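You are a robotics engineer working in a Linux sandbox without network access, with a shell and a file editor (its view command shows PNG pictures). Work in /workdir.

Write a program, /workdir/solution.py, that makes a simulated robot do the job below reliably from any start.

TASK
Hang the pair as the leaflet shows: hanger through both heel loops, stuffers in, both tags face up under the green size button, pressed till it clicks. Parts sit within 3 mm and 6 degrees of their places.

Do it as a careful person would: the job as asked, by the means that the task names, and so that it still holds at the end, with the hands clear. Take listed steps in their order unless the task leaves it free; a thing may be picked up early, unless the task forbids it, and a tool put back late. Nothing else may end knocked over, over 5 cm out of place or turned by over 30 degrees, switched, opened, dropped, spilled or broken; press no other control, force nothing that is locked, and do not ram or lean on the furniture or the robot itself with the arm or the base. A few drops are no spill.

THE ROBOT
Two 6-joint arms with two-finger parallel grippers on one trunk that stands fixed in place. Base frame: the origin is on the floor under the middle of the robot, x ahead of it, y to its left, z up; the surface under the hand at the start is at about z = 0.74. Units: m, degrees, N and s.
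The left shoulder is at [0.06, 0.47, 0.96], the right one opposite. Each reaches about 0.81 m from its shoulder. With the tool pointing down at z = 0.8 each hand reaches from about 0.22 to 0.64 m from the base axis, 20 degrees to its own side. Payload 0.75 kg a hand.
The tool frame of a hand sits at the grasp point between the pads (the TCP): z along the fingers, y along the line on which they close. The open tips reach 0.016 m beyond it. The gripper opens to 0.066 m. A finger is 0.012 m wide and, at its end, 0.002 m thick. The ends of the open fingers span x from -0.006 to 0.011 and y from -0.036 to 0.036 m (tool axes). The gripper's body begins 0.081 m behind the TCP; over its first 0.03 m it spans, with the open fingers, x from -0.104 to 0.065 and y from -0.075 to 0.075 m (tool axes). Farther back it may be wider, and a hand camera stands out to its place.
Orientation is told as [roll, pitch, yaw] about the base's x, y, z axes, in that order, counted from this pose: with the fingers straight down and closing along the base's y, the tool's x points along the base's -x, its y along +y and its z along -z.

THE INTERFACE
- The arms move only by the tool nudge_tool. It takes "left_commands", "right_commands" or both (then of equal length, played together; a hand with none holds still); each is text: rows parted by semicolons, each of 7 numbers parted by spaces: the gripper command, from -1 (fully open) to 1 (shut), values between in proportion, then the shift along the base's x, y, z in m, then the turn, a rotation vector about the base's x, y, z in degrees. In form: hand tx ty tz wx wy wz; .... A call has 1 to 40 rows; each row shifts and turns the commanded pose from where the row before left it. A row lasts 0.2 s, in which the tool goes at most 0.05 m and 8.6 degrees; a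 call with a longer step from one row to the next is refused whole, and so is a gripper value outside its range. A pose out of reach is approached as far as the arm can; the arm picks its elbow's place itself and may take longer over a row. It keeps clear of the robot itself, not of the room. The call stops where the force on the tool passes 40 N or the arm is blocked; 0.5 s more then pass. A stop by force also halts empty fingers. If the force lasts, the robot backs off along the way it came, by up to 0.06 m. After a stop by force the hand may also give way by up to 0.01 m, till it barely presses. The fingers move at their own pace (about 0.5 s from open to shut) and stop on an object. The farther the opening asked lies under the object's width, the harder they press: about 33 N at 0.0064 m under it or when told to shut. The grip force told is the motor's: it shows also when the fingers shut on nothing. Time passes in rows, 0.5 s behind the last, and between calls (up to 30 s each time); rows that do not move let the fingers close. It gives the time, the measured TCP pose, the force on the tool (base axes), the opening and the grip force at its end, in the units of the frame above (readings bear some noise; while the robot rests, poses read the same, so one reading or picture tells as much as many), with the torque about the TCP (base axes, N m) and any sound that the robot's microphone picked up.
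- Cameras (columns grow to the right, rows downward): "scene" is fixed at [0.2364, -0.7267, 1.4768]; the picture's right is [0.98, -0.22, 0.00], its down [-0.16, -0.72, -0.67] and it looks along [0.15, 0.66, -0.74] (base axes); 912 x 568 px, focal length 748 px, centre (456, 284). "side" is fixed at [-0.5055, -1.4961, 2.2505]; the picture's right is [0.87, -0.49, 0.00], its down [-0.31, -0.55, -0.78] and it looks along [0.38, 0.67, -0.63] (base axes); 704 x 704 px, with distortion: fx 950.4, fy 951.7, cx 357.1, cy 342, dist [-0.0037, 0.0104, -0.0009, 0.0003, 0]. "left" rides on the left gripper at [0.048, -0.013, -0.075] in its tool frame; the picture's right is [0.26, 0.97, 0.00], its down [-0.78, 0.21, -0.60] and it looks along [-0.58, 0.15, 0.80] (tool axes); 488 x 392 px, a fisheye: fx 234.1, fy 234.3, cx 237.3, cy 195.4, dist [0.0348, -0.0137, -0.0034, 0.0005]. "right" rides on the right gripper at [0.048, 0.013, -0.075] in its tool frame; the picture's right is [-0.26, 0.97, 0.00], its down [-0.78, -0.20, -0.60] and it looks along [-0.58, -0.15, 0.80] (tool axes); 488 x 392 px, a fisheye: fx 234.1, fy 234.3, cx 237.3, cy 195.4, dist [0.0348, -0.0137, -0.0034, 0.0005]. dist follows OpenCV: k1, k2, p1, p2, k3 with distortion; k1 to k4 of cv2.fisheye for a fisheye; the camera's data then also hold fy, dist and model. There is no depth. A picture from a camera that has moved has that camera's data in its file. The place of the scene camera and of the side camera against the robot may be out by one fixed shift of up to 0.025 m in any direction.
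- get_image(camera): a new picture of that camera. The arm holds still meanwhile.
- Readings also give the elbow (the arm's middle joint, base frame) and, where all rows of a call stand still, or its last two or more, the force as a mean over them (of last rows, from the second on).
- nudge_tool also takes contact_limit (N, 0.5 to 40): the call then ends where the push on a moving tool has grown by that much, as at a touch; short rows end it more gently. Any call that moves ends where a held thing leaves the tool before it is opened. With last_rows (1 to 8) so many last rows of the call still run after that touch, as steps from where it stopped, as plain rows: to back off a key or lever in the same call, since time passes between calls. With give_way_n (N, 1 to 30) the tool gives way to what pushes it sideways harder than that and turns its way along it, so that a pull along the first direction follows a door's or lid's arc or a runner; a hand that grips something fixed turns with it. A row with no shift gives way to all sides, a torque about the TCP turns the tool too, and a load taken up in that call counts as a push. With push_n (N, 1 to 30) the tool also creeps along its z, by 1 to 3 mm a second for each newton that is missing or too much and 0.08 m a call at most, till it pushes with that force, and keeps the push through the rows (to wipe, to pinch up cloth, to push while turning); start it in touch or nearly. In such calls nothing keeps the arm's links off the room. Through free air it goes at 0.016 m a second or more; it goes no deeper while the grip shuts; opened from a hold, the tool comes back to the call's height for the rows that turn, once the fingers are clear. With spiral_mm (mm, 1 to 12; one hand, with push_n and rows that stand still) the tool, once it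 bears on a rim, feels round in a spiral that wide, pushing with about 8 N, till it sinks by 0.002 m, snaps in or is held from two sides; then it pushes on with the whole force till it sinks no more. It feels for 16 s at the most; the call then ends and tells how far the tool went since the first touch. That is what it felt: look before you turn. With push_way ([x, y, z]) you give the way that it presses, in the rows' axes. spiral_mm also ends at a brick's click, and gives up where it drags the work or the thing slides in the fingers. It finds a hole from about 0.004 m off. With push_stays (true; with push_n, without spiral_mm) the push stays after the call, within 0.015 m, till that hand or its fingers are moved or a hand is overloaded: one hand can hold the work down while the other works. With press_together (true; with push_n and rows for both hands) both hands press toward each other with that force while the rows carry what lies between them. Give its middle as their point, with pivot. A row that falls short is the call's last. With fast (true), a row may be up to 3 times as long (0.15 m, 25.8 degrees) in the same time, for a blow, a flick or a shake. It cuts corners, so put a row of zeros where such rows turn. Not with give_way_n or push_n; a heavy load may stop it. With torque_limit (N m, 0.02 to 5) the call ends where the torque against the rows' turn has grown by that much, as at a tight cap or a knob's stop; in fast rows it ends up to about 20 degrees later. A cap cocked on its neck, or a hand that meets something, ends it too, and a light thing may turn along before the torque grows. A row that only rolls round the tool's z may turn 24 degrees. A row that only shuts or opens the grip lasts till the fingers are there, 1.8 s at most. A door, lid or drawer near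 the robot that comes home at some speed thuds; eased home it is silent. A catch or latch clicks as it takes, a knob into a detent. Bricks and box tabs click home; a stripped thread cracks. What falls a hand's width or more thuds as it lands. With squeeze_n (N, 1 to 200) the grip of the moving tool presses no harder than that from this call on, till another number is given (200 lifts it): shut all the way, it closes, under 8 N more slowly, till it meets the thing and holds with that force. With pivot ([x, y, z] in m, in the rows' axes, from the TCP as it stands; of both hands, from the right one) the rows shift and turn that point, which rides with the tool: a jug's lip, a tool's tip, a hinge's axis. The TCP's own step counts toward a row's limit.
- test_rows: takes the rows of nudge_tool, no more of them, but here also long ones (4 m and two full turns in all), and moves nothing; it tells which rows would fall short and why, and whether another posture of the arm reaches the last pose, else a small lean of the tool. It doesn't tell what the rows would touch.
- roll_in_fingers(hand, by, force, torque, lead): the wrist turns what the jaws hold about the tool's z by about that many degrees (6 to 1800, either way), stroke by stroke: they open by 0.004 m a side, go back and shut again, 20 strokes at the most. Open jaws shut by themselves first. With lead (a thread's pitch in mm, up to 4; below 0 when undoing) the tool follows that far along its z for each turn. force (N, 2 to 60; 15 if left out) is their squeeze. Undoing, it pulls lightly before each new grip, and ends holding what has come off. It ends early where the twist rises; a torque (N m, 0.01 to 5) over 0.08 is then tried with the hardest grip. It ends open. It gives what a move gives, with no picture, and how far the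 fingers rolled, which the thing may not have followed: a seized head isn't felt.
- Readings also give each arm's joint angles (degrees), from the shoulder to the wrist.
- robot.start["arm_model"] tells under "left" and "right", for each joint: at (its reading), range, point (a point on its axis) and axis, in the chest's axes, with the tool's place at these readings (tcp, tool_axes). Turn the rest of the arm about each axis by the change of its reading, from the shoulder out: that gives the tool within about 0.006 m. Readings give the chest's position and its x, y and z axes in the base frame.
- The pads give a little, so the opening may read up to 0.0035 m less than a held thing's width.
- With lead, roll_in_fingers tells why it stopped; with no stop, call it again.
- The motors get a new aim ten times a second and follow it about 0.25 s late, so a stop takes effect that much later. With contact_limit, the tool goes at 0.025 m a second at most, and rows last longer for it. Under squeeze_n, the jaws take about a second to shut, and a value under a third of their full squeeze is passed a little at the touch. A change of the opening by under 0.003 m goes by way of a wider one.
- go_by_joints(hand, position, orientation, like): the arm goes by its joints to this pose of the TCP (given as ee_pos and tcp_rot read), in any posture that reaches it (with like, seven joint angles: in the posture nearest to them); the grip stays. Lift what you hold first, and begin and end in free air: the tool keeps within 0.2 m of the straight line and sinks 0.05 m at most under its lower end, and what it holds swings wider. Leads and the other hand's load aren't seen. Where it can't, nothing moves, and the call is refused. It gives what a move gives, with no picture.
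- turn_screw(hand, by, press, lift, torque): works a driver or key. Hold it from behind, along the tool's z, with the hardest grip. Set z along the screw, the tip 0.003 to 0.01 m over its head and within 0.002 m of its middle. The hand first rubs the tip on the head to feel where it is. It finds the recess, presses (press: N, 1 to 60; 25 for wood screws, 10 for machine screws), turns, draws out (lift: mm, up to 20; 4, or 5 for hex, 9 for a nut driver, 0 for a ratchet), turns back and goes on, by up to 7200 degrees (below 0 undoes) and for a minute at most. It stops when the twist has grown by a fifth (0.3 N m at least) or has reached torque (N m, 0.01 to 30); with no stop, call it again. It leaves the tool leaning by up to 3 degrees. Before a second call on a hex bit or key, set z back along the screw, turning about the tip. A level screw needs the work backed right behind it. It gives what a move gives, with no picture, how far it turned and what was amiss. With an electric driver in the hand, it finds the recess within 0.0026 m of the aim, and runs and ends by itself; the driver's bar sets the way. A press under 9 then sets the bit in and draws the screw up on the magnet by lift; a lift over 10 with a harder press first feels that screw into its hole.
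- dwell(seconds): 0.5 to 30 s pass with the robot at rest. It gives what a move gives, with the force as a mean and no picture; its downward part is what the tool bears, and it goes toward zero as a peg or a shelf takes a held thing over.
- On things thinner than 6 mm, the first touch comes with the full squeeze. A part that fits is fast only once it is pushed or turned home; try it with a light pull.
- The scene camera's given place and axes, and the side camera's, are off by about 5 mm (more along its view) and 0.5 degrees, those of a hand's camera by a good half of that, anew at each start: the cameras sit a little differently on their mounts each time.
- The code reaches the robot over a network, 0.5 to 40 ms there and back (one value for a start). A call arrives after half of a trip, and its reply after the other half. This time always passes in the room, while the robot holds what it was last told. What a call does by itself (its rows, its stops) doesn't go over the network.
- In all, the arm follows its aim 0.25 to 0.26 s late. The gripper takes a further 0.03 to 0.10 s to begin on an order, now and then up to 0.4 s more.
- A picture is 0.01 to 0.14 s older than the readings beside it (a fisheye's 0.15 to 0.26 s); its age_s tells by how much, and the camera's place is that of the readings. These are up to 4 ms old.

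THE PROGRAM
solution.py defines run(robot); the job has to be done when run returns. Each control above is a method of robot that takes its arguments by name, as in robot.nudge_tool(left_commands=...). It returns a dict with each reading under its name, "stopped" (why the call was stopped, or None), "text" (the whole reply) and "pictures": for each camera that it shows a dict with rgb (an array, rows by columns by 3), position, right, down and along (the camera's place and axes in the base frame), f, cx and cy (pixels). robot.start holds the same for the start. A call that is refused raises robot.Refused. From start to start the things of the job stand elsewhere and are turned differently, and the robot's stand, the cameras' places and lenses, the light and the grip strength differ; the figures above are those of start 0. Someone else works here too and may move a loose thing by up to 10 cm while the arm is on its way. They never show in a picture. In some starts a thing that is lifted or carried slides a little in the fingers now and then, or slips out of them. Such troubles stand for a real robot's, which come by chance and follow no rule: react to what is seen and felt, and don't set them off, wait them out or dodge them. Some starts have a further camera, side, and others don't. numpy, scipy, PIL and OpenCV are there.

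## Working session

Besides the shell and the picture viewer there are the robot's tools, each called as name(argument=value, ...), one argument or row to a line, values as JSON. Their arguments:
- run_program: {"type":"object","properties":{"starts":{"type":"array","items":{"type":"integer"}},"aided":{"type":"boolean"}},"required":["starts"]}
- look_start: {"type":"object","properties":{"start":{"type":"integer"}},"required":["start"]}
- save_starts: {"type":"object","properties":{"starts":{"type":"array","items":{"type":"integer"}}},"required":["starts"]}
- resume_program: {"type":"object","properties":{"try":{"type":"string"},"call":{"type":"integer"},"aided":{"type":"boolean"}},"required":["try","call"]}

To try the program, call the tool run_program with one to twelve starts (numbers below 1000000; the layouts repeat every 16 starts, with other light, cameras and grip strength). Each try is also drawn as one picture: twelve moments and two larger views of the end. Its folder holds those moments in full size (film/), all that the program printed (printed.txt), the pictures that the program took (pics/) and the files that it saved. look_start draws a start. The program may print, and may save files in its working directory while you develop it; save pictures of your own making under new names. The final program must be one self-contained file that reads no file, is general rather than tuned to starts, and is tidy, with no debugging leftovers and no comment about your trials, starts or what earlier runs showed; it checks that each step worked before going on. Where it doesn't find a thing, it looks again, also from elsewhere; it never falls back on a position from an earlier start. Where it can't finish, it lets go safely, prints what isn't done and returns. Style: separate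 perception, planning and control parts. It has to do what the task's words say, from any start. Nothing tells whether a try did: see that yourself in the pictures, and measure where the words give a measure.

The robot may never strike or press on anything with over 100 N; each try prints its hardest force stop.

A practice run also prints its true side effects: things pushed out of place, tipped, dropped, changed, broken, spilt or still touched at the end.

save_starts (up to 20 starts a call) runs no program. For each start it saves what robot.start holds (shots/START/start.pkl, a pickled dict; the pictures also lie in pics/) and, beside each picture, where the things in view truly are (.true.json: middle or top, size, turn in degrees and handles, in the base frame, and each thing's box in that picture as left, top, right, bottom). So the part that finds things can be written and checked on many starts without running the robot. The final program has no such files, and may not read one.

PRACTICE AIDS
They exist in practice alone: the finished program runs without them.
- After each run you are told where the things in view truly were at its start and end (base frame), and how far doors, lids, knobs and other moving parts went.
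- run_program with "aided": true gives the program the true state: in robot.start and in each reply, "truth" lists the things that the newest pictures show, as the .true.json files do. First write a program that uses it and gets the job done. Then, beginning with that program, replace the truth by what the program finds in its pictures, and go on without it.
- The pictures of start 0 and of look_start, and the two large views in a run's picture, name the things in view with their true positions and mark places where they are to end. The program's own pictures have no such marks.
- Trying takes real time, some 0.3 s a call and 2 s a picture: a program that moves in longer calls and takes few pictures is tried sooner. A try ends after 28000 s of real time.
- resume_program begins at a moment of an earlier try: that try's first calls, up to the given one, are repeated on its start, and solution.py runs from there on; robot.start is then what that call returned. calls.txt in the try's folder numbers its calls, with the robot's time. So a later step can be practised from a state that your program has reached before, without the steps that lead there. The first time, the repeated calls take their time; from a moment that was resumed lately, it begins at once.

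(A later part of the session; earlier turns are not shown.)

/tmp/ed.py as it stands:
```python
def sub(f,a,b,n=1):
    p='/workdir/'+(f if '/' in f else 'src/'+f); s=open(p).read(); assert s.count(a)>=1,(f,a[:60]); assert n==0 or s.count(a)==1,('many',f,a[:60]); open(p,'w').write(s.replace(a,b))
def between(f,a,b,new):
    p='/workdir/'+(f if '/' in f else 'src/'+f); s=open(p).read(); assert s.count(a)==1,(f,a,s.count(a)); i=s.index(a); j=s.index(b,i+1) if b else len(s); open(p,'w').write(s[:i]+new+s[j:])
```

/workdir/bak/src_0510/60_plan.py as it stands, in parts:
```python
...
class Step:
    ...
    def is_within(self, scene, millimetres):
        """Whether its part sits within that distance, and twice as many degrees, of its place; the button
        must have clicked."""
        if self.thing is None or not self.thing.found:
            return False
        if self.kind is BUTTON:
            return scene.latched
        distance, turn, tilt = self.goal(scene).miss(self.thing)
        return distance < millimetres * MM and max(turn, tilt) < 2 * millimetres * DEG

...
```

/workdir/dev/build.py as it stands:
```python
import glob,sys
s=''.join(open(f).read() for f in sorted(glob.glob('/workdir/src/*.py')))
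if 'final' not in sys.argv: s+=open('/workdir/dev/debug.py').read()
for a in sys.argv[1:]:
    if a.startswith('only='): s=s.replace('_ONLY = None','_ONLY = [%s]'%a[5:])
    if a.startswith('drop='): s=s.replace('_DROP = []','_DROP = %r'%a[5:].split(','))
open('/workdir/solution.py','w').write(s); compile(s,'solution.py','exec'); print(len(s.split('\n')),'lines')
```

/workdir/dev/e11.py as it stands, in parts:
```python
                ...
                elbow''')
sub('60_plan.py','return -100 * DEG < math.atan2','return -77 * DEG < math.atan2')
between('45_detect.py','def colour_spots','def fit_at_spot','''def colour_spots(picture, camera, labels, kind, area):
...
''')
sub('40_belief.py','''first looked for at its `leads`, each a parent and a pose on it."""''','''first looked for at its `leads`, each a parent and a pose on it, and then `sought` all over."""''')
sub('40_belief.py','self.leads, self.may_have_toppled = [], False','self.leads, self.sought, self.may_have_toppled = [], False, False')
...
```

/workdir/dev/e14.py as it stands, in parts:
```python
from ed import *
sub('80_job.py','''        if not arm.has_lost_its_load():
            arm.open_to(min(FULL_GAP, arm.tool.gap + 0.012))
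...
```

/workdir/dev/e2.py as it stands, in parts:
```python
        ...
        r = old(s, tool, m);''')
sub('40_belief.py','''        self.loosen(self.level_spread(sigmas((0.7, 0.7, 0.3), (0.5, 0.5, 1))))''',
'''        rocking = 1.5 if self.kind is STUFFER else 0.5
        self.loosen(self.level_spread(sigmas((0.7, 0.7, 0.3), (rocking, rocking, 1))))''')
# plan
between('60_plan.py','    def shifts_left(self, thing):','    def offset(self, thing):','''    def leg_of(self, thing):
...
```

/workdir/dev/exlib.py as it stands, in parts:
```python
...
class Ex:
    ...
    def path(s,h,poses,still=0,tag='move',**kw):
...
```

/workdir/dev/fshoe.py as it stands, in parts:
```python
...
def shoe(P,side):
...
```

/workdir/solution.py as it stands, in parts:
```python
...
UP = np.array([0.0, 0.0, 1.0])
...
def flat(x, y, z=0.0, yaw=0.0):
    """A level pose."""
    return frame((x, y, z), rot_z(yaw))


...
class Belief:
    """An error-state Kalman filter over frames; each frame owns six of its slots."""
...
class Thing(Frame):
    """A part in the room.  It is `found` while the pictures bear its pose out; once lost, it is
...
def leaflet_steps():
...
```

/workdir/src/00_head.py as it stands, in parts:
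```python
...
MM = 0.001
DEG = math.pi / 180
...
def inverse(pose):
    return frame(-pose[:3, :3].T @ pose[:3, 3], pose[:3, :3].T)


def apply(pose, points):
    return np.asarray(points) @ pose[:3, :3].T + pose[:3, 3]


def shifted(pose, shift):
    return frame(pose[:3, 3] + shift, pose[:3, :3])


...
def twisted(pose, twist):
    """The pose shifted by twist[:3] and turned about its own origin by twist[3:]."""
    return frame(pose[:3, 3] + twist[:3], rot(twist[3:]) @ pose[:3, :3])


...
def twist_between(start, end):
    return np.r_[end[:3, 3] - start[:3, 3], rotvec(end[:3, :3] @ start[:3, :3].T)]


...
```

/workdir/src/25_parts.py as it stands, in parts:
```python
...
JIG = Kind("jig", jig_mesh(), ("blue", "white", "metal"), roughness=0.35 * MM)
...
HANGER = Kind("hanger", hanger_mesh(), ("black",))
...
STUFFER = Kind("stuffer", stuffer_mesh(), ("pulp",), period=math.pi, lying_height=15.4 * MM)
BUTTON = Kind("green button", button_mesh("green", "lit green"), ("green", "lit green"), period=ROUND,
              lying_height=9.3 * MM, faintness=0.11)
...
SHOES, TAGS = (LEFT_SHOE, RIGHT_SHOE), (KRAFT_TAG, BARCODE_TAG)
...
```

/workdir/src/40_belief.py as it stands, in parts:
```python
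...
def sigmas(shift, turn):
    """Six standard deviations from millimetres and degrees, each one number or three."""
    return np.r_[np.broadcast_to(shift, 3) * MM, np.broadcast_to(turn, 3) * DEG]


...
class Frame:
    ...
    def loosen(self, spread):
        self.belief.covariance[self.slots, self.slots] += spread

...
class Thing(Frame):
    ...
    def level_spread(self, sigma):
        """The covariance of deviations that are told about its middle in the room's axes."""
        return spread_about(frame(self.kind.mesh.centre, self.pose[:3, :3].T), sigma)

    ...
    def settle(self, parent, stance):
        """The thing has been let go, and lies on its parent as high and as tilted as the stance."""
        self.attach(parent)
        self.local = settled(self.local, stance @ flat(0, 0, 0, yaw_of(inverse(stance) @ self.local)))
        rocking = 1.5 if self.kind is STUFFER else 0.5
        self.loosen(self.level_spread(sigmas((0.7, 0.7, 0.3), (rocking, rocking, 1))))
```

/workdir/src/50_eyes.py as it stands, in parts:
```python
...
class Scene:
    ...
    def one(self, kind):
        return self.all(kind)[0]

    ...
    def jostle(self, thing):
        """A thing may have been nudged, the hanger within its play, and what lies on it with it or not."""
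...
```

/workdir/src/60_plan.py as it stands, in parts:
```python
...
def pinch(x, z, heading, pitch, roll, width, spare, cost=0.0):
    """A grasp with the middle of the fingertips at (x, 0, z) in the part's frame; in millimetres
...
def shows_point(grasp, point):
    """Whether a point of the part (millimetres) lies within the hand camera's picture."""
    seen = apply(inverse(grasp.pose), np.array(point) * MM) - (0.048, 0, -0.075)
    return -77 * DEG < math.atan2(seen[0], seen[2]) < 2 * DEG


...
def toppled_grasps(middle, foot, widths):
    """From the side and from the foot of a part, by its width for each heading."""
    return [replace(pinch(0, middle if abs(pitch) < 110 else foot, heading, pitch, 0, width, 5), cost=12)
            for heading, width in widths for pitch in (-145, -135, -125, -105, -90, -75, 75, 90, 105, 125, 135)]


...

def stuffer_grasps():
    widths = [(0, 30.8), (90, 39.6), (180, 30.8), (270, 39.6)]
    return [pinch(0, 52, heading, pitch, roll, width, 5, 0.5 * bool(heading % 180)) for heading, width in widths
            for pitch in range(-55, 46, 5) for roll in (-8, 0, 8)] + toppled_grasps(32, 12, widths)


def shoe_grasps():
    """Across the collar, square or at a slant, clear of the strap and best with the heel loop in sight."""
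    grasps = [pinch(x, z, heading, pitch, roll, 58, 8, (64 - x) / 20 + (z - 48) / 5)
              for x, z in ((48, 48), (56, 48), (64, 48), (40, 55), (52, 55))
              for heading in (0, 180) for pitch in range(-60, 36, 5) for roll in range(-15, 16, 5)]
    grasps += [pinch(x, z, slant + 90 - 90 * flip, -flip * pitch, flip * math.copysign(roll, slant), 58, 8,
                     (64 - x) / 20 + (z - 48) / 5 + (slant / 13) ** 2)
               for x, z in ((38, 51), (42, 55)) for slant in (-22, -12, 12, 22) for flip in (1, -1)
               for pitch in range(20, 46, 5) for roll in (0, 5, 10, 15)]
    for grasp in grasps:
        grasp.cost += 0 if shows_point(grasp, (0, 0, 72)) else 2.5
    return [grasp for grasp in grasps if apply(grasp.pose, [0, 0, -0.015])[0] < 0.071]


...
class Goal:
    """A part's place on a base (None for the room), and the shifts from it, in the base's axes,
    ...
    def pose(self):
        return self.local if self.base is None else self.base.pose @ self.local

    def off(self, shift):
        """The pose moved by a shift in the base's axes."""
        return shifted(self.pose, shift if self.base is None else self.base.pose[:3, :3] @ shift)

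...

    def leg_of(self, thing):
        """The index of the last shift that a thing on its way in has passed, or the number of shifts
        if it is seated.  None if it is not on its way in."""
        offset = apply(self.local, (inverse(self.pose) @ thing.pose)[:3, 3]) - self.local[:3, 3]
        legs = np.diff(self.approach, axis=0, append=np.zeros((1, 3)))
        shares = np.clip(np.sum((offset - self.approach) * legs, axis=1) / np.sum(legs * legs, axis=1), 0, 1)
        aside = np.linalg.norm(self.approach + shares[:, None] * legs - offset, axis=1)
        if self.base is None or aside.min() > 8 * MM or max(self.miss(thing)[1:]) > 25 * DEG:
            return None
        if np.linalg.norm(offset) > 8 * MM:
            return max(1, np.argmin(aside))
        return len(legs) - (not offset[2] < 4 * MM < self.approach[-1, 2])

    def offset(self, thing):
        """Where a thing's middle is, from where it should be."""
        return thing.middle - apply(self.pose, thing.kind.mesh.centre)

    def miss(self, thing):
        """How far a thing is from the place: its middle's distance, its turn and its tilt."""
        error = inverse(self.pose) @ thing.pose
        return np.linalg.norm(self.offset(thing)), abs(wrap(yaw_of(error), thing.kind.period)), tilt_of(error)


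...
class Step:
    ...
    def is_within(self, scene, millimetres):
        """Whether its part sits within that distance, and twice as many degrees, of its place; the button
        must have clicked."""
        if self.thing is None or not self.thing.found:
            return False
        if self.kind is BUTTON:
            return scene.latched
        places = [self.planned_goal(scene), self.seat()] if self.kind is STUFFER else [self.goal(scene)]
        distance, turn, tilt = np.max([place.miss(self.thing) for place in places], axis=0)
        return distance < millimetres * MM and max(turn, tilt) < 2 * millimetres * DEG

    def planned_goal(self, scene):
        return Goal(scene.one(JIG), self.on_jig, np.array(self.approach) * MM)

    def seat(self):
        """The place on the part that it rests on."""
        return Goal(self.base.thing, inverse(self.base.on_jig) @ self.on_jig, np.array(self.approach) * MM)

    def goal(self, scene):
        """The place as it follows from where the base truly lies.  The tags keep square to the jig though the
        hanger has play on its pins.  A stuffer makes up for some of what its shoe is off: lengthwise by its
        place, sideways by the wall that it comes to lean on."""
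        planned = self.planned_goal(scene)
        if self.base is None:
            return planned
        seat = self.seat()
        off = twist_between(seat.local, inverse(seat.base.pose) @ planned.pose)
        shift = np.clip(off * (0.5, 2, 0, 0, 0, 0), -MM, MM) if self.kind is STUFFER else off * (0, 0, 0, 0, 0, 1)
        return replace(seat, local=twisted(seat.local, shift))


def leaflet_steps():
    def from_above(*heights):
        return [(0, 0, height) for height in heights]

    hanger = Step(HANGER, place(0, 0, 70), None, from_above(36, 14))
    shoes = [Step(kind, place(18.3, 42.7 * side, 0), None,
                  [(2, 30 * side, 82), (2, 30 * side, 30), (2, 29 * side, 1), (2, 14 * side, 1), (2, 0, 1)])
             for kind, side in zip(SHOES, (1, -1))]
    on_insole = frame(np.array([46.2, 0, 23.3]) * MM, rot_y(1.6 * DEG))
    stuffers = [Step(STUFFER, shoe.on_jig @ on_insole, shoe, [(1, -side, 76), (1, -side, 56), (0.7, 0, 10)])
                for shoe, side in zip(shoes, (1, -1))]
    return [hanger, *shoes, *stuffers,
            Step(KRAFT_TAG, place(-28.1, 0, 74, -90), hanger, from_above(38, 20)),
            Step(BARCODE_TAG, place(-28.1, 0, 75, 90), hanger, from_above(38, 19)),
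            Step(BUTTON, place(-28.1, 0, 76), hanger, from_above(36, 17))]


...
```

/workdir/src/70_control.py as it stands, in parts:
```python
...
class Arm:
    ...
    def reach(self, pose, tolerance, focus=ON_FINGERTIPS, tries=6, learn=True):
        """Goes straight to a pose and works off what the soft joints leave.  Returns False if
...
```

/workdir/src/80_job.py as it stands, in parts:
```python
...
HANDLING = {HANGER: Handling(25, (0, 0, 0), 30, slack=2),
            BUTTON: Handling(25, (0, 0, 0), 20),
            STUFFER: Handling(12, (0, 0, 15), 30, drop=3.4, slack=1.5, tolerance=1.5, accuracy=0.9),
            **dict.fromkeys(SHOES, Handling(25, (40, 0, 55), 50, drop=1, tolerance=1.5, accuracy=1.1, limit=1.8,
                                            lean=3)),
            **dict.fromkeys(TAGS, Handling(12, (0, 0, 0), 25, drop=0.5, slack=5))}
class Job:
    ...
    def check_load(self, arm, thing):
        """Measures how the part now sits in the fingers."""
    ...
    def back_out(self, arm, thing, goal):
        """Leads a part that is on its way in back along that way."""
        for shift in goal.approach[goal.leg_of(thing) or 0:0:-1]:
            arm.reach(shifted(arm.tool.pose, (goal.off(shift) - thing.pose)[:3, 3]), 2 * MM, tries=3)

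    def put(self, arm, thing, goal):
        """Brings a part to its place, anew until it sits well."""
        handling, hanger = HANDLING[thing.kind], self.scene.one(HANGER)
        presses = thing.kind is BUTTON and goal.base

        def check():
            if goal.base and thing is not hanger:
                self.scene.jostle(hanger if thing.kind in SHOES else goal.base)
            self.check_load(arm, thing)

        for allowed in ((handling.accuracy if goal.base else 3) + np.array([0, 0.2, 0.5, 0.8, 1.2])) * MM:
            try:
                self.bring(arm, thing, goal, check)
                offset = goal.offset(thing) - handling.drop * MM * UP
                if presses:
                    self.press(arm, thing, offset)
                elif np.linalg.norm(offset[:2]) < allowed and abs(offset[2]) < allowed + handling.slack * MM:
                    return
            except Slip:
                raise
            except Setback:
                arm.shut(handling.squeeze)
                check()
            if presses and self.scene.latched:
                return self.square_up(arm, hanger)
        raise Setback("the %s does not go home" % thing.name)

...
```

```bash
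cd /workdir && cat src/70_control.py; cat dev/ed.py
```

```text
# ======================================================================================
# Control: the arms
# ======================================================================================

class Setback(Exception):
    """A move did not turn out as planned; the job looks again and tries anew."""


class Surprise(Setback):
    """Things do not lie as the plan took them to."""


class Slip(Setback):
    """A held part is no longer where it should be in the fingers."""


@dataclass
class Focus:
    """What counts in a move: a spot in the tool frame, and turns as they show this far from it."""
    spot: np.ndarray
    size: float = 36 * MM

    def weights(self, pose):
        """Turns a twist of the tool at this pose into the errors that count; height counts less."""
        return np.r_[1, 1, 0.55, [self.size] * 3][:, None] * lever(pose[:3, :3] @ self.spot)


ON_FINGERTIPS = Focus(FINGERTIP)


class Arm:
    """Moves one arm.  Its joints sag and stick: each follows only while its command leads it by
    more than a dead band, whose edges are modelled and then trimmed by the readings.  At rest
    the command lies in the middle of the band, where the joint does not creep."""

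    GIVE = np.array([0.35, 0.165, 0.12, 0.6, 0.6, 0.6]) * DEG
    STICKING = np.array([0.13, 0.55, 0.36, 0.08, 0.12, 0.08]) * DEG
    STICKING_BY_LOAD = np.array([0, 0.07, 0, 0, 0, 0]) * DEG
    LEARNING = np.array([0.15, 0.45, 0.3, 0.15, 0.15, 0.15])
    SCATTER = np.array([0.03, 0.1, 0.15, 0.03, 0.03, 0.03]) * DEG
    WIGGLE = np.array([0, 0.7, 0, 0, 0, 0]) * DEG
    OUT_OF_STEP = 0.6 * DEG

    def __init__(self, robot, scene, hand):
        self.robot, self.scene, self.hand, self.tool = robot, scene, hand, scene.tools[hand]
        self.command, self.trim = self.readings.copy(), np.zeros((2, 6))
        self.posture = list(robot.start[hand + "_joint angles"])
        self.grip, self.held_gap = -1.0, 0.0

    @property
    def readings(self):
        return self.tool.joints.readings

    def _command_for(self, readings, way):
        """At the edge of the band for joints that move this way, in its middle for those that rest."""
        torques = self.tool.linkage.weight_torques(readings)
        sticking = self.STICKING + self.STICKING_BY_LOAD * np.abs(torques)
        low, high = self.trim + (-sticking, sticking)
        return readings - self.GIVE * torques + (high + low) / 2 + way * (high - low) / 2

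    def _call(self, control, **arguments):
        """Makes a call and takes in its readings.  Returns what went wrong, or None."""
        try:
            reply = control(**arguments)
        except self.robot.Refused as refusal:
            return str(refusal)
        self.scene.listen(reply["text"])
        self.posture = list(reply[self.hand + "_joint angles"])
        for hand, tool in self.scene.tools.items():
            tool.read(read_pose(reply, hand))
            tool.gap = reply[hand + "_finger_gap"]
        return reply["stopped"]

    def hold_still(self):
        """Commands the present pose outright, as the robot changes its command at stops and limits."""
        command = self._command_for(self.readings, 0)
        pose = self.tool.linkage.forward(command)
        angles = Rotation.from_matrix(pose[:3, :3] @ TOOL_DOWN).as_euler("xyz", degrees=True)
        if not self._call(self.robot.go_by_joints, hand=self.hand, position=pose[:3, 3].tolist(),
                          orientation=angles.tolist(), like=self.posture):
            self.command = command

    def _send(self, commands, **options):
        """Sends joint commands as rows of tool motion."""
        rows, pose = [], self.tool.linkage.forward(self.command)
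        for command in commands:
            twist = twist_between(pose, self.tool.linkage.forward(command))
            pose = twisted(pose, twist)
            parts = max(1, math.ceil(max(np.linalg.norm(twist[:3]) / 0.048, np.linalg.norm(twist[3:]) / (8.4 * DEG))))
            numbers = np.r_[self.grip, twist[:3] / parts, twist[3:] / parts / DEG]
            rows += [" ".join("%.6f" % number for number in numbers)] * parts
        self.command = commands[-1]
        for first in range(0, len(rows), 40):
            text = "; ".join(rows[first:first + 40])
            trouble = self._call(self.robot.nudge_tool, **{self.hand + "_commands": text}, **options)
            if trouble:
                self.command = self.readings
                self.hold_still()
                raise Setback("the %s arm was stopped: %s" % (self.hand, trouble))

    def follow(self, path, learn=True):
        """Leads the joints along a path of readings.  Learning is for moves in free air."""
        aim, way, commands = self.readings, np.zeros(6), []
        for target in path:
            step = target - aim
            moves = np.abs(step) > np.where(step * way > 0, 0, 0.02 * DEG)
            way = np.where(moves, np.sign(step), way)
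            if not commands and len(path) > 1:
                commands.append(self._command_for(aim, 0.8 * way))
            aim = np.where(moves, target, aim)
            commands.append(self._command_for(aim, way))
        # The robot passes over very small steps; a wiggle within the shoulder's band makes it take them.
        pause = [commands[-1]] * (len(path) == 1) + [commands[-1] - self.WIGGLE * (way[1] == 0)]
        self._send(commands + pause + [self._command_for(aim, 0)])
        if learn:
            error = aim - self.readings
            share = np.where([way < 0, way > 0], 1, np.where(self.STICKING > 0.3 * DEG, 0.3 * np.abs(way), 1))
            self.trim += self.LEARNING * share * np.clip(error, -self.OUT_OF_STEP, self.OUT_OF_STEP)
            self.trim = np.clip(self.trim, -1.2 * DEG, 1.2 * DEG)
            if np.abs(error).max() > self.OUT_OF_STEP or len(path) > 12:
                self.hold_still()

    def _fine_step(self, target, focus):
        """The joint step that best reaches the target.  The shoulder and the elbow move
        inexactly, so they stay put where the others can do without them."""
        jacobian = focus.weights(self.tool.pose) @ self.tool.linkage.jacobian(self.readings)
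        error = jacobian @ (target - self.readings)
        doubt = (self.SCATTER * np.linalg.norm(jacobian, axis=0)) ** 2
        options = []
        for shoulder, elbow in itertools.product((0, 1), repeat=2):
            free = np.array([1, shoulder, elbow, 1, 1, 1])
            step = np.linalg.lstsq(jacobian * free, error, rcond=1e-9)[0] * free
            options.append((np.sum((error - jacobian @ step) ** 2) + doubt @ free, step))
        return min(options, key=lambda option: option[0])[1]

    def distance_to(self, pose, focus=ON_FINGERTIPS):
        return np.linalg.norm(focus.weights(self.tool.pose) @ twist_between(self.tool.pose, pose))

    def reach(self, pose, tolerance, focus=ON_FINGERTIPS, tries=6, learn=True):
        """Goes straight to a pose and works off what the soft joints leave.  Returns False if
        something holds the hand back."""
        if joint_room(self.tool.readings_for(pose)) < min(-9 * DEG, joint_room(self.readings) - 3 * DEG):
            raise Setback("a pose is out of the %s arm's reach" % self.hand)
        distance, stalls = self.distance_to(pose, focus), 0
        for _ in range(tries):
            if distance < tolerance or stalls == 2:
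                break
            if distance > 5 * MM:
                self.follow(straight_path(self.tool, self.tool.pose, pose, 8 * MM), learn)
            else:
                self.follow([self.readings + self._fine_step(self.tool.readings_for(pose), focus)], learn)
            before, distance = distance, self.distance_to(pose, focus)
            stalls = stalls + 1 if distance > max(3 * MM, 0.5 * before) else 0
        return stalls < 2

    def travel(self, pose):
        """Goes to a pose over whatever is in between."""
        path = free_path(self.scene, self.tool, pose)
        if path is None:
            raise Setback("the %s hand has no free path" % self.hand)
        self.follow(path)

    def rise(self, height):
        """Goes up, drawing in where the arm is at its limit."""
        readings = self.tool.readings_for(raised(self.tool.pose, height))
        top = self.tool.pose_at(np.clip(readings, JOINT_LOW - 8 * DEG, JOINT_HIGH + 6 * DEG))
        self.follow(straight_path(self.tool, self.tool.pose, top, 12 * MM))

    def push_down(self, force):
        """Bears down on the fingertips with about that force, without pushing sideways."""
        wrench = np.r_[-force * UP, np.cross(self.tool.pose[:3, :3] @ FINGERTIP, -force * UP)]
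        bend = self.GIVE * (self.tool.linkage.jacobian(self.readings).T @ wrench)
        goal = self._command_for(self.readings, np.clip(bend / (0.3 * DEG), -1, 1)) + bend
        self._send([(self.command + goal) / 2, goal])

    def open_to(self, gap):
        self.grip = 1 - 2 * gap / FULL_GAP
        self._send([self.command])

    def shut(self, force):
        self.grip = 1.0
        self._send([self.command] * 2, squeeze_n=force)

    def has_lost_its_load(self):
        return self.tool.gap < self.held_gap - max(2.5 * MM, 0.2 * self.held_gap)


def sub(f,a,b,n=1):
    p='/workdir/'+(f if '/' in f else 'src/'+f); s=open(p).read(); assert s.count(a)>=1,(f,a[:60]); assert n==0 or s.count(a)==1,('many',f,a[:60]); open(p,'w').write(s.replace(a,b))
def between(f,a,b,new):
    p='/workdir/'+(f if '/' in f else 'src/'+f); s=open(p).read(); assert s.count(a)==1,(f,a,s.count(a)); i=s.index(a); j=s.index(b,i+1) if b else len(s); open(p,'w').write(s[:i]+new+s[j:])
```

```bash
cd /workdir && sed -n 1,197p src/25_parts.py | grep -n -i -B2 -A12 "class Kind\|def shoe" | head -120; cat dev/debug.py | head -150
```

```text
102-
103-
104:def shoe_mesh(side):
105-    """Origin on the table under the heel loop, x toward the toe; side is 1 for the left shoe."""
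106-    size = 28
107-    angles = np.outer(np.arange(5), np.arange(size)) * 2 * math.pi / size
108-    cos, sin = np.cos(angles), np.sin(angles)
109-    rings = np.stack([SHOE_X @ np.r_[cos[:4], sin[1:3]], side * (SHOE_Y @ np.r_[sin[1:], cos[:3]]),
110-                      SHOE_Z @ cos], axis=-1)
111-
112-    def heel(width, rear, front, border=1):
113-        return [rear if k < width else "unknown" if k < width + border else front
114-                for k in np.abs(np.arange(size) + 0.5 - size / 2)]
115-
116-    collar = heel(10, "purple", "cloth")
--
129-
130-@dataclass(eq=False)
131:class Kind:
132-    """A sort of thing: its shape, the materials to look for, the turn after which it looks the
133-    same, how far the shape may be off the real one, how high its axis is if it lies on its side, and
134-    how much less well than others it stands out from the table."""
135-    name: str
136-    mesh: Mesh
137-    colours: tuple
138-    period: float = 2 * math.pi
139-    roughness: float = 0.25 * MM
140-    lying_height: float = 0.0
141-    faintness: float = 0.0
142-    skin: np.ndarray = field(init=False)
143-    hull: np.ndarray = field(init=False)


# ---------------- development hooks (not part of the final file) ----------------
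import pickle as _pk, time as _tm, traceback as _tb, sys as _sys
np.set_printoptions(suppress=True, linewidth=200, precision=2)
_ONLY = None
_DROP = []
_RNG = np.random.default_rng(int(re.findall(r"\d+", os.getcwd() + "0")[-1]))
_LOG = open('log.txt', 'w') if __name__ != 'sol' else None
_ST = {'clock': 0.0, 'pic': 0, 'call': 0, 'truth': None}
_KINDS = {k.name: k for k in [v for v in list(globals().values()) if isinstance(v, Kind)] + OTHER_BUTTONS}
def _log(*a):
    print('%6.1f' % _ST['clock'], *a, file=_LOG, flush=True)
class _Proxy:
    def __init__(s, r): s.r = r; s.start = r.start; s.Refused = r.Refused
    def nudge_tool(s, **k):
        drop = _ST.pop('drop', None)
        if drop:
            key = drop + '_commands'; rows = k[key].split('; '); n = _RNG.integers(2, max(3, len(rows) - 4)); g = max(-1, 1 - 2 * (_ST['last'][drop + '_finger_gap'] + 0.008) / FULL_GAP)
            k[key] = '; '.join(rows[:n] + ['%.3f ' % g + r.split(' ', 1)[1] for r in rows[n:n + 3]])
            rep = dict(s.r.nudge_tool(**k)); rep['stopped'] = 'TESTDROP row %d of %d at %s' % (n, len(rows), rep[drop + '_ee_pos'])
        else: rep = s.r.nudge_tool(**k)
        _ST['x'] = 0; _ST['clock'] = rep['clock']; _ST['call'] += 1; _ST['last'] = rep
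        extra = [l[:160] for l in rep['text'].split('\n') if l and not l.startswith(('left', 'right', 'clock', 'chest', 'taken', 'stops so far', 'stopped in'))]
        if extra or rep['stopped']: _log('   TEXT', rep['stopped'], extra)
        return rep
    def go_by_joints(s, **k):
        _ST['call'] += 1
        try: rep = s.r.go_by_joints(**k)
        except s.Refused as e: _log('   GOREFUSED', str(e)[:150]); raise
        _ST['clock'] = rep['clock']; _ST['last'] = rep
        if rep['stopped']: _log('   GOSTOP', rep['stopped'])
        return rep
    def get_image(s, **k):
        rep = s.r.get_image(**k); _ST['pic'] += 1; _ST['call'] += 1; _ST['data'] = rep['pictures'][k['camera']]; _ST['truth'] = rep.get('truth'); return rep
def _state(sc):
    fr = sc.belief.frames
    return dict(cov=np.float32(sc.belief.covariance) if False else sc.belief.covariance.copy(), frames=[dict(local=f.local, parent=fr.index(f.parent) if f.parent is not None else None,
        **{k: getattr(f, k) for k in ('readings', 'offsets', 'gap', 'found', 'leftness', 'finger_fits', 'finger_looks', 'may_be_reversed') if hasattr(f, k)}, kind=f.kind.name if hasattr(f, 'kind') else None) for f in fr],
        bare=np.packbits(sc.table.bare), strange=[(e, np.packbits(c)) for e, c in sc.table.strange], cams=list(sc.cameras))
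def _wrap(cls, name):
    def deco(fn):
        old = getattr(cls, name)
        setattr(cls, name, lambda s, *a, **k: fn(old, s, *a, **k))
    return deco
_CEN = {'light blue trainer': 82.3, 'studded hanger': -25.7, 'kraft tag': -19.9, 'barcode tag': -19.9}
if _LOG:
    os.makedirs('st', exist_ok=True)
    @_wrap(Job, 'look')
    def _(old, s, camera, *watched):
        before = _state(s.scene); t0 = _tm.process_time(); out = old(s, camera, *watched); d = dict(_ST['data'])
        d['rgb'] = cv2.imencode('.png', d['rgb'])[1]
        _pk.dump(dict(before=before, after=_state(s.scene), camera=camera, data=d, truth=_ST['truth'], watched=[s.scene.things.index(t) for t in watched]), open('st/%03d.pkl' % _ST['pic'], 'wb'))
        _log('  pic', _ST['pic'], 'call', _ST['call'], camera, '%.1fs' % (_tm.process_time() - t0), ' '.join('%s%s:%.2f/%d/%.0f%s' % ('*' * (t in watched), t.name[:3], x.fit.merit, x.fit.count, x.fit.surprise, '' if x.good else '!!' if x.refuted else '!') for t, x in out.items() if x.fit.count or t in watched))
        for t in watched:
            if t.kind is HANGER and not t.held and t.parent: _log('     hanger', t.local[:3, 3] / MM, '%.1f' % (yaw_of(t.local) / DEG))
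            if t.held:
                g = s.__dict__.get('_grasp'); e = twist_between(inverse(g.pose), t.local); tip = FINGERTIP - t.local[:3, 3]
                _log('     in hand', (e[:3] + np.cross(e[3:], tip)) / MM, e[3:] / DEG, 'gap %.1f' % (t.parent.gap / MM))
        return out
    @_wrap(Arm, 'follow')
    def _(old, s, path, learn=True):
        q0 = s.readings; load = s.scene.load_of(s.tool)
        if load and len(path) > 9 and load.name.split()[-1] in _DROP and _RNG.random() < 0.6: _DROP.remove(load.name.split()[-1]); _ST['drop'] = s.hand
        try: old(s, path, learn)
        finally:
            e = twist_between(s.tool.pose_at(path[-1]), s.tool.pose); m = twist_between(s.tool.pose_at(q0), s.tool.pose_at(path[-1]))
            _log('    mv', s.hand[0], 'n%d %.1fmm' % (len(path), np.linalg.norm(m[:3]) / MM), 'err', np.round(e[:3] / MM, 1), np.round(e[3:] / DEG, 1), 'dq', np.clip((path[-1] - q0) / DEG, -9, 9), 'qe', (s.readings - path[-1]) / DEG, 'trim', s.trim[:, 1:3].ravel() / DEG, 'el %.0f' % (s.readings[2] / DEG), 'F', _ST['last'][s.hand + '_contact_force'])
    @_wrap(Arm, 'push_down')
    def _(old, s, f):
        p = s.tool.pose; old(s, f); e = twist_between(p, s.tool.pose); _log('    push', f, e[:3] / MM, e[3:] / DEG, _ST['last'][s.hand + '_contact_force'])
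    @_wrap(Arm, 'shut')
    def _(old, s, f):
        old(s, f); _log('  shut', f, 'gap %.1f' % (s.tool.gap / MM), _ST['last'][s.hand + '_gripper_force'])
    @_wrap(Job, 'steer')
    def _(old, s, arm, aim, *a):
        try: old(s, arm, aim, *a)
        finally: e = twist_between(aim(), arm.tool.pose); _log('   steered', e[:3] / MM, e[3:] / DEG)
    @_wrap(Job, 'carry_out')
    def _(old, s, c, step):
        T = c.grasp.pose; s._grasp = c.grasp
        msg = 'CARRY %s %s %s tip %s lean %.0f%s roll %.0f cost %.1f from %s %.0f to %s %.0f call %d' % (c.thing.name, c.tool.hand, 'final' if c.goal.base else 'aside', np.round(apply(T, FINGERTIP) / MM), math.degrees(math.acos(min(1, -T[2, 2]))), 'c' if T[2, 0] < -1e-3 else 'b', math.degrees(math.asin(T[2, 1])), c.cost, np.round(c.thing.pose[:3, 3] / MM), yaw_of(c.thing.pose) / DEG, np.round(c.goal.pose[:3, 3] / MM), yaw_of(c.goal.pose) / DEG, _ST['call'])
        _log(msg)
        old(s, c, step)
        m = c.goal.miss(c.thing); _log('PLACED', c.thing.name, '%.1f mm %.1f %.1f deg' % (m[0] / MM, m[1] / DEG, m[2] / DEG), (inverse(c.goal.pose) @ c.thing.pose)[:3, 3] / MM)
    @_wrap(Scene, 'discover')
    def _(old, s, thing, cams):
        r = old(s, thing, cams); _log('  discover', thing.name, cams, r, np.round(thing.pose[:3, 3] / MM), '%.0f' % (yaw_of(thing.pose) / DEG), 'tilt %.0f' % (tilt_of(thing.pose) / DEG)); return r
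    @_wrap(Job, 'bring')
    def _(old, s, arm, thing, goal, check):
        try: old(s, arm, thing, goal, check)
        except Setback as e: _log('  BRINGFAIL', e); raise
        m = goal.miss(thing); _log('  brought', thing.name, '%.1f mm %.1f %.1f deg' % (m[0] / MM, m[1] / DEG, m[2] / DEG), (inverse(goal.pose) @ thing.pose)[:3, 3] / MM, 'el %.0f' % (arm.readings[2] / DEG))
    @_wrap(Job, 'square_up')
    def _(old, s, arm, h):
        old(s, arm, h); _log('  SQUARED %.1f' % (yaw_of(inverse(s.scene.one(JIG).pose) @ h.pose) / DEG))
    @_wrap(Job, 'advance')
    def _(old, s, step):
        try: old(s, step)
        except Setback as e: _log('SETBACK', step.kind.name, ':', e); raise
    @_wrap(Job, 'unload')
    def _(old, s, arm, thing, step):
        _log('UNLOAD', thing.name)
        try: old(s, arm, thing, step)
        except Setback as e: _log('UNLOADFAIL', e); raise
    @_wrap(Scene, 'weigh_ends')
    def _(old, s, cam, t):
        r = old(s, cam, t); _log('  ENDS', t.name, r); return r
    @_wrap(Scene, 'refind_load')
    def _(old, s, tool, m):
        r = old(s, tool, m); _log('  REFIND', r); return r
    if _ONLY:
        _ls = leaflet_steps
        leaflet_steps = lambda: [x for i, x in enumerate(_ls()) if i in _ONLY]
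    _run = run
    def run(robot):
        try: _run(_Proxy(robot))
        except Exception: _log('EXC', _tb.format_exc()); print(_tb.format_exc()[-300:])
```

```bash
cd /workdir && cp -r src bak/src_0540 && cat > /tmp/e1.py <<'EOF'
import sys; sys.path.insert(0,'/workdir/dev')
from ed import *
# 1. never lift a threaded shoe
between('60_plan.py', '    def leg_of(self, thing):', '    def offset(self, thing):', '''    def fixed_to(self, base):
        """The same place, told on another base."""
        return replace(self, base=base, local=inverse(base.pose) @ self.pose)

    def shift_of(self, thing):
        """How far a thing, or a shoe's loop, is shifted from the place; in the base's axes."""
        spot = HEEL_LOOP * (thing.kind in SHOES)
        return self.local[:3, :3] @ (apply(inverse(self.pose) @ thing.pose, spot) - spot)

    def leg_of(self, thing):
        """The index of the last shift that a thing on its way in has passed, or the number of shifts
        if it is seated or has gone too far.  None if it is not on its way in."""
        shift, beyond = self.shift_of(thing), -0.6 * self.approach[0] * (1, 1, 0)
        corners = np.vstack([self.approach, np.zeros(3), beyond])
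        starts, legs = corners[:-1], np.diff(corners, axis=0)
        shares = np.clip(np.sum((shift - starts) * legs, axis=1) / (np.sum(legs * legs, axis=1) + 1e-12), 0, 1)
        aside = np.linalg.norm(starts + shares[:, None] * legs - shift, axis=1)
        if self.base is None or aside.min() > 9 * MM or max(self.miss(thing)[1:]) > 45 * DEG:
            return None
        if np.linalg.norm(shift) > 8 * MM:
            return max(1, np.argmin(aside))
        return len(self.approach) - (not shift[2] < 4 * MM < self.approach[-1, 2])

''')
sub('60_plan.py', '''0 if shows_point(grasp, (0, 0, 72)) else 2.5''', '''0 if shows_point(grasp, HEEL_LOOP) else 2.5''')
sub('60_plan.py', '''    """Whether a point of the part (millimetres) lies within the hand camera's picture."""
    seen = apply(inverse(grasp.pose), np.array(point) * MM) - (0.048, 0, -0.075)''', '''    """Whether a point of the part lies within the hand camera's picture."""
    seen = apply(inverse(grasp.pose), point) - (0.048, 0, -0.075)''')
sub('80_job.py', '''            arm.reach(shifted(arm.tool.pose, (goal.off(shift) - thing.pose)[:3, 3]), 2 * MM, tries=3)''',
'''            arm.reach(shifted(arm.tool.pose, goal.base.pose[:3, :3] @ (shift - goal.shift_of(thing))), 2 * MM, tries=3)''')
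# 2. stuffer does not chase the shoe
sub('80_job.py', '''        """Brings a part to its place, anew until it sits well."""
        handling, hanger = HANDLING[thing.kind], self.scene.one(HANGER)
        presses = thing.kind is BUTTON and goal.base

        def check():
            if goal.base and thing is not hanger:
                self.scene.jostle(hanger if thing.kind in SHOES else goal.base)
            self.check_load(arm, thing)
''', '''        """Brings a part to its place, anew until it sits well.  A stuffer does not follow a shoe that it nudges."""
        handling, hanger = HANDLING[thing.kind], self.scene.one(HANGER)
        presses, touched = thing.kind is BUTTON and goal.base, hanger if thing.kind in SHOES else goal.base
        if thing.kind is STUFFER and goal.base:
            goal = goal.fixed_to(self.scene.one(JIG))

        def check():
            if goal.base and thing is not hanger:
                self.scene.jostle(touched)
            self.check_load(arm, thing)
''')
# 3. hedged goal
between('60_plan.py', '        places = [self.planned_goal(scene), self.seat()]', '        return distance < millimetres', '''        distance, turn, tilt = self.goal(scene).miss(self.thing)
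''')
between('60_plan.py', '    def seat(self):', '\n\ndef leaflet_steps', '''    def goal(self, scene):
        """The place as it follows from where the base truly lies.  The tags keep square to the jig
        though the hanger has play on its pins; a stuffer makes up for half of what its shoe is off."""
        planned = self.planned_goal(scene)
        if self.base is None:
            return planned
        base, local = self.base.thing, inverse(self.base.on_jig) @ self.on_jig
        shares = (0, 0, 0, 0, 0, 1) if base.kind is HANGER else (0.5, 0.5, 0, 0, 0, 0)
        local = twisted(local, shares * twist_between(local, inverse(base.pose) @ planned.pose))
        return Goal(base, local, planned.approach)
''')
sub('60_plan.py', '[46.2, 0, 23.3]', '[46.5, 0, 23.3]')
sub('80_job.py', '''drop=3.4, slack=1.5, tolerance=1.5, accuracy=0.9),''', '''drop=3.4, slack=1.5, tolerance=1.5, accuracy=0.9, limit=2.2),''')
# 4. stuffer grasps
between('60_plan.py', 'def stuffer_grasps():', '\n\ndef shoe_grasps', '''def stuffer_grasps():
    """By the head; best not so that the camera sees it end-on, which hides its tilt."""
    widths = [(0, 30.8), (90, 39.6), (180, 30.8), (270, 39.6)]
    return [pinch(0, 52, heading, pitch, roll, width, 5, 0.5 * bool(heading % 180) + 1.5 * (20 <= pitch <= 40))
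            for heading, width in widths for pitch in range(-55, 46, 5)
            for roll in (-8, 0, 8)] + toppled_grasps(32, 12, widths)
''')
# 5. settle
sub('40_belief.py', '''        """The thing has been let go, and lies on its parent as high and as tilted as the stance."""''',
'''        """The thing has been let go, and lies on its parent as high and as tilted as the stance.
        A stuffer may rock sideways in its shoe."""''')
sub('40_belief.py', '''        rocking = 1.5 if self.kind is STUFFER else 0.5
        self.loosen(self.level_spread(sigmas((0.7, 0.7, 0.3), (rocking, rocking, 1))))
''', '''        self.loosen(self.level_spread(sigmas((0.7, 0.7, 0.3), (0.5, 0.5, 1))))
        if self.kind is STUFFER and parent:
            self.loosen(np.diag(sigmas(0, (1.8, 0, 0)) ** 2))
''')
EOF
python /tmp/e1.py; sed -n 85,197p src/25_parts.py; awk 'length>120' src/*.py
```

```text
          (47.2, 38.0, 0.6, -2.0, 0.0, -0.4), (44.4, 37.1, -0.8, -1.6, -0.9, -0.3),
          (42.7, 34.4, 0.8, -1.1, 0.2, -0.2), (44.9, 30.0, 2.3, 0.9, 0.1, 0.3),
          (48.0, 31.5, 0.0, -1.5, 0.0, 0.0)]
SHOE_Y = [(32.7, 6.1, 5.7, -1.6, -1.0, 0.7, 0.8), (38.3, 2.5, 7.1, -1.7, 0.2, -0.4, -1.2),
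          (36.1, 2.0, 6.6, -2.2, 0.3, -0.6, -1.1), (34.9, 1.1, 5.0, -2.9, 0.0, -0.3, -1.6),
          (34.1, 3.5, 5.7, 1.0, 0.3, 0.2, -1.1), (29.8, 2.1, 7.9, 0.8, 0.1, -0.1, -0.2),
          (28.1, -0.7, 0.8, -0.6, 0.2, 0.2, 0.2), (28.5, 0.5, 1.1, 0.2, -0.1, 0.3, -0.1),
          (23.3, 1.4, 1.1, 0.2, -0.1, -0.2, 0.3), (21.2, 0.9, 2.2, 0.4, -0.3, 0.0, -0.2),
          (21.6, 0.0, 2.4, 0.0, 0.0, 0.0, 0.0)]
SHOE_Z = [(3.2, 4.6, 1.6, 0.2, 0.2), (5.7, 2.3, 2.9, 1.8, 1.0), (19.5, -2.5, 3.1, 1.2, 0.1),
          (30.2, -3.0, 7.8, -2.8, -2.7), (39.4, 2.1, 3.7, 0.0, 0.4), (60.8, -1.6, -2.0, -2.4, 0.8),
          (66.6, 5.0, 7.2, -1.3, -2.0), (68.5, 6.9, 9.5, 1.0, -1.7), (73.7, 3.7, 7.1, 1.4, -1.3),
          (69.6, 4.3, 8.1, 0.9, -0.7), (20.0, 0.0, 0.0, 0.0, 0.0)]
SHOE_LOOP = [(4.9, 43.6), (4.1, 60.6), (-3.5, 67.6), (-6.4, 70.4), (-7.1, 77.0), (-2.6, 82.2),
             (3.4, 81.6), (6.6, 77.4), (7.7, 69.6), (8.4, 58.1)]
SHOE_STRAP = [(93.0, -30.5, 35.2), (92.6, -30.6, 60.3), (93.7, -18.1, 73.2), (96.6, 0.9, 75.1),
              (94.2, 20.6, 71.5), (91.6, 32.2, 59.2), (91.9, 34.9, 37.1)]


def shoe_mesh(side):
    """Origin on the table under the heel loop, x toward the toe; side is 1 for the left shoe."""
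    size = 28
    angles = np.outer(np.arange(5), np.arange(size)) * 2 * math.pi / size
    cos, sin = np.cos(angles), np.sin(angles)
    rings = np.stack([SHOE_X @ np.r_[cos[:4], sin[1:3]], side * (SHOE_Y @ np.r_[sin[1:], cos[:3]]),
                      SHOE_Z @ cos], axis=-1)

    def heel(width, rear, front, border=1):
        return [rear if k < width else "unknown" if k < width + border else front
                for k in np.abs(np.arange(size) + 0.5 - size / 2)]

    collar = heel(10, "purple", "cloth")
    skin = loft(rings, ["unknown", "sole", "sole", heel(4, "purple", "cloth", 3), "cloth", "cloth", "cloth",
                        collar, collar, collar, heel(10, "lining", "unknown"), "lining"])
    path = np.array(SHOE_LOOP)
    out = unit(np.gradient(path, axis=0)) @ [[0, 0.5], [-0.5, 0]]
    loop = loft([[(a[0], -4.8, a[1]), (a[0], 4.8, a[1]), (b[0], 4.8, b[1]), (b[0], -4.8, b[1])]
                 for a, b in zip(path + out, path - out)], "cloth")
    path = np.array(SHOE_STRAP) * (1, side, 1)
    out = unit((path - (0, 0, 30)) * (0, 1, 1))
    half = 9 * ((1, 0, 0) - 0.38 * out * np.maximum(out[:, 2:], 0.3))
    strap = loft(np.stack([path - half, path + half, path + half - 5 * out, path - half - 5 * out], 1), "cloth")
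    return Mesh([skin, loop, strap])


@dataclass(eq=False)
class Kind:
    """A sort of thing: its shape, the materials to look for, the turn after which it looks the
    same, how far the shape may be off the real one, how high its axis is if it lies on its side, and
    how much less well than others it stands out from the table."""
    name: str
    mesh: Mesh
    colours: tuple
    period: float = 2 * math.pi
    roughness: float = 0.25 * MM
    lying_height: float = 0.0
    faintness: float = 0.0
    skin: np.ndarray = field(init=False)
    hull: np.ndarray = field(init=False)

    def __post_init__(self):
        self.skin = self.mesh.surface(1.5 * MM)
        self.hull = self.mesh.surface(max(4 * MM, self.mesh.radius / 12))

    def wears(self, labels):
        """Which of these materials are its colours."""
        return np.isin(labels, [MATERIAL[colour] for colour in self.colours])

    def stances(self):
        """The poses in which it rests on a level surface, each with the turn that leaves its outline alike."""
        lying = frame(self.lying_height * UP, rot_x(math.pi / 2)), math.pi
        return [(np.eye(4), self.period)] + [lying] * (self.lying_height > 0)

    def reversal(self):
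        """The half turn about its middle that swaps its head and its foot."""
        return frame(2 * self.mesh.centre[2] * UP, rot_y(math.pi))


ROUND = 1e-6
JIG = Kind("jig", jig_mesh(), ("blue", "white", "metal"), roughness=0.35 * MM)
REST = Kind("rest", rest_mesh(), ("wood", "kraft"), roughness=0.5 * MM)
HANGER = Kind("hanger", hanger_mesh(), ("black",))
KRAFT_TAG = Kind("kraft tag", tag_mesh("kraft"), ("kraft",))
BARCODE_TAG = Kind("barcode tag", tag_mesh("white"), ("white",))
LEFT_SHOE, RIGHT_SHOE = (Kind(name, shoe_mesh(side), ("cloth", "purple", "lining"), roughness=0.5 * MM, faintness=0.08)
                         for name, side in (("left shoe", 1), ("right shoe", -1)))
STUFFER = Kind("stuffer", stuffer_mesh(), ("pulp",), period=math.pi, lying_height=15.4 * MM)
BUTTON = Kind("green button", button_mesh("green", "lit green"), ("green", "lit green"), period=ROUND,
              lying_height=9.3 * MM, faintness=0.11)
OTHER_BUTTONS = [Kind(colour + " button", button_mesh(colour, colour), (colour,), period=ROUND)
                 for colour in ("yellow", "red")]
SHOES, TAGS = (LEFT_SHOE, RIGHT_SHOE), (KRAFT_TAG, BARCODE_TAG)

FINGERS = [finger_mesh(side, "black") for side in (-1, 1)]
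FINGER_MASKS = [finger_mesh(side, "unknown", grow=0.5) for side in (-1, 1)]
HAND = hand_mesh()
# The rail of the fingers, which covers the foot of the hand camera's picture.
RAIL_MASK = Mesh([box(-40, -34, -300, 300, -110, -56.5, "unknown")])

# The robot's own deck, which overhangs the table.
DECK_EDGE, DECK_TOP = 0.18, 0.835
DECK = Mesh([box(-200, DECK_EDGE / MM, -600, 600, 785, DECK_TOP / MM, "unknown")])


def place(x, y, z, yaw=0):
    """A level pose given in millimetres and degrees."""
    return flat(x * MM, y * MM, z * MM, yaw * DEG)


# Where the rest offers its parts.
ON_REST = {HANGER: place(17.1, 65, 22), KRAFT_TAG: place(20, -35.3, 22), BARCODE_TAG: place(20, -100.3, 22)}
```

```bash
cd /workdir && cat > /tmp/e2.py <<'EOF'
import sys; sys.path.insert(0,'/workdir/dev')
from ed import *
sub('25_parts.py', '''              (94.2, 20.6, 71.5), (91.6, 32.2, 59.2), (91.9, 34.9, 37.1)]
''', '''              (94.2, 20.6, 71.5), (91.6, 32.2, 59.2), (91.9, 34.9, 37.1)]
HEEL_LOOP = 72 * MM * UP
''')
sub('80_job.py', '''            arm.reach(shifted(arm.tool.pose, goal.base.pose[:3, :3] @ (shift - goal.shift_of(thing))), 2 * MM, tries=3)''',
'''            way = goal.base.pose[:3, :3] @ (shift - goal.shift_of(thing))
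            arm.reach(shifted(arm.tool.pose, way), 2 * MM, tries=3)''')
EOF
python /tmp/e2.py; grep -n "^UP\|^MM" src/*.py; python dev/build.py; awk 'length>120' src/*.py; cat > /tmp/t1.py <<'EOF'
import sys, importlib.util, numpy as np
spec = importlib.util.spec_from_file_location('sol', '/workdir/solution.py'); S = importlib.util.module_from_spec(spec); sys.modules['sol']=S; spec.loader.exec_module(S)
b=S.Belief(); jig=S.Thing(b,S.JIG); jig.local=S.flat(0.4,0,0.745,0.1)
steps=S.leaflet_steps()
for st in (steps[1],steps[2],steps[3],steps[0],steps[7]):
    g=S.Goal(jig,st.on_jig,np.array(st.approach)*S.MM); t=S.Thing(b,st.kind)
    out=[]
    for sh in [(0,0,0),(0,-7,0),(0,7,0),(0,-12,0),(0,12,0),(0,-22,0),(0,22,0),(0,-30,0),(0,30,0),(6,7,0),(10,0,0),(0,0,6),(0,0,10),(0,0,30),(0,30,30),(0,0,60)]:
        t.local=g.off(np.array(sh)*S.MM); out.append('%s:%s'%(','.join(map(str,sh)),g.leg_of(t)))
    print(st.kind.name,len(st.approach),' '.join(out))
EOF
python /tmp/t1.py
```

```text
src/00_head.py:24:MM = 0.001
src/00_head.py:28:UP = np.array([0.0, 0.0, 1.0])
src/10_arm.py:6:UPPER_ARM = np.array([0.06, 0.0, 0.3])
2980 lines
left shoe 5 0,0,0:4 0,-7,0:4 0,7,0:4 0,-12,0:5 0,12,0:3 0,-22,0:5 0,22,0:2 0,-30,0:None 0,30,0:2 6,7,0:3 10,0,0:3 0,0,6:4 0,0,10:None 0,0,30:None 0,30,30:1 0,0,60:None
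right shoe 5 0,0,0:4 0,-7,0:4 0,7,0:4 0,-12,0:3 0,12,0:5 0,-22,0:2 0,22,0:5 0,-30,0:2 0,30,0:None 6,7,0:5 10,0,0:3 0,0,6:4 0,0,10:None 0,0,30:None 0,30,30:None 0,0,60:None
stuffer 3 0,0,0:3 0,-7,0:3 0,7,0:3 0,-12,0:None 0,12,0:None 0,-22,0:None 0,22,0:None 0,-30,0:None 0,30,0:None 6,7,0:None 10,0,0:None 0,0,6:2 0,0,10:2 0,0,30:1 0,30,30:None 0,0,60:1
hanger 2 0,0,0:2 0,-7,0:2 0,7,0:2 0,-12,0:None 0,12,0:None 0,-22,0:None 0,22,0:None 0,-30,0:None 0,30,0:None 6,7,0:None 10,0,0:None 0,0,6:1 0,0,10:1 0,0,30:1 0,30,30:None 0,0,60:None
green button 2 0,0,0:2 0,-7,0:2 0,7,0:2 0,-12,0:None 0,12,0:None 0,-22,0:None 0,22,0:None 0,-30,0:None 0,30,0:None 6,7,0:None 10,0,0:None 0,0,6:1 0,0,10:1 0,0,30:1 0,30,30:None 0,0,60:None
```

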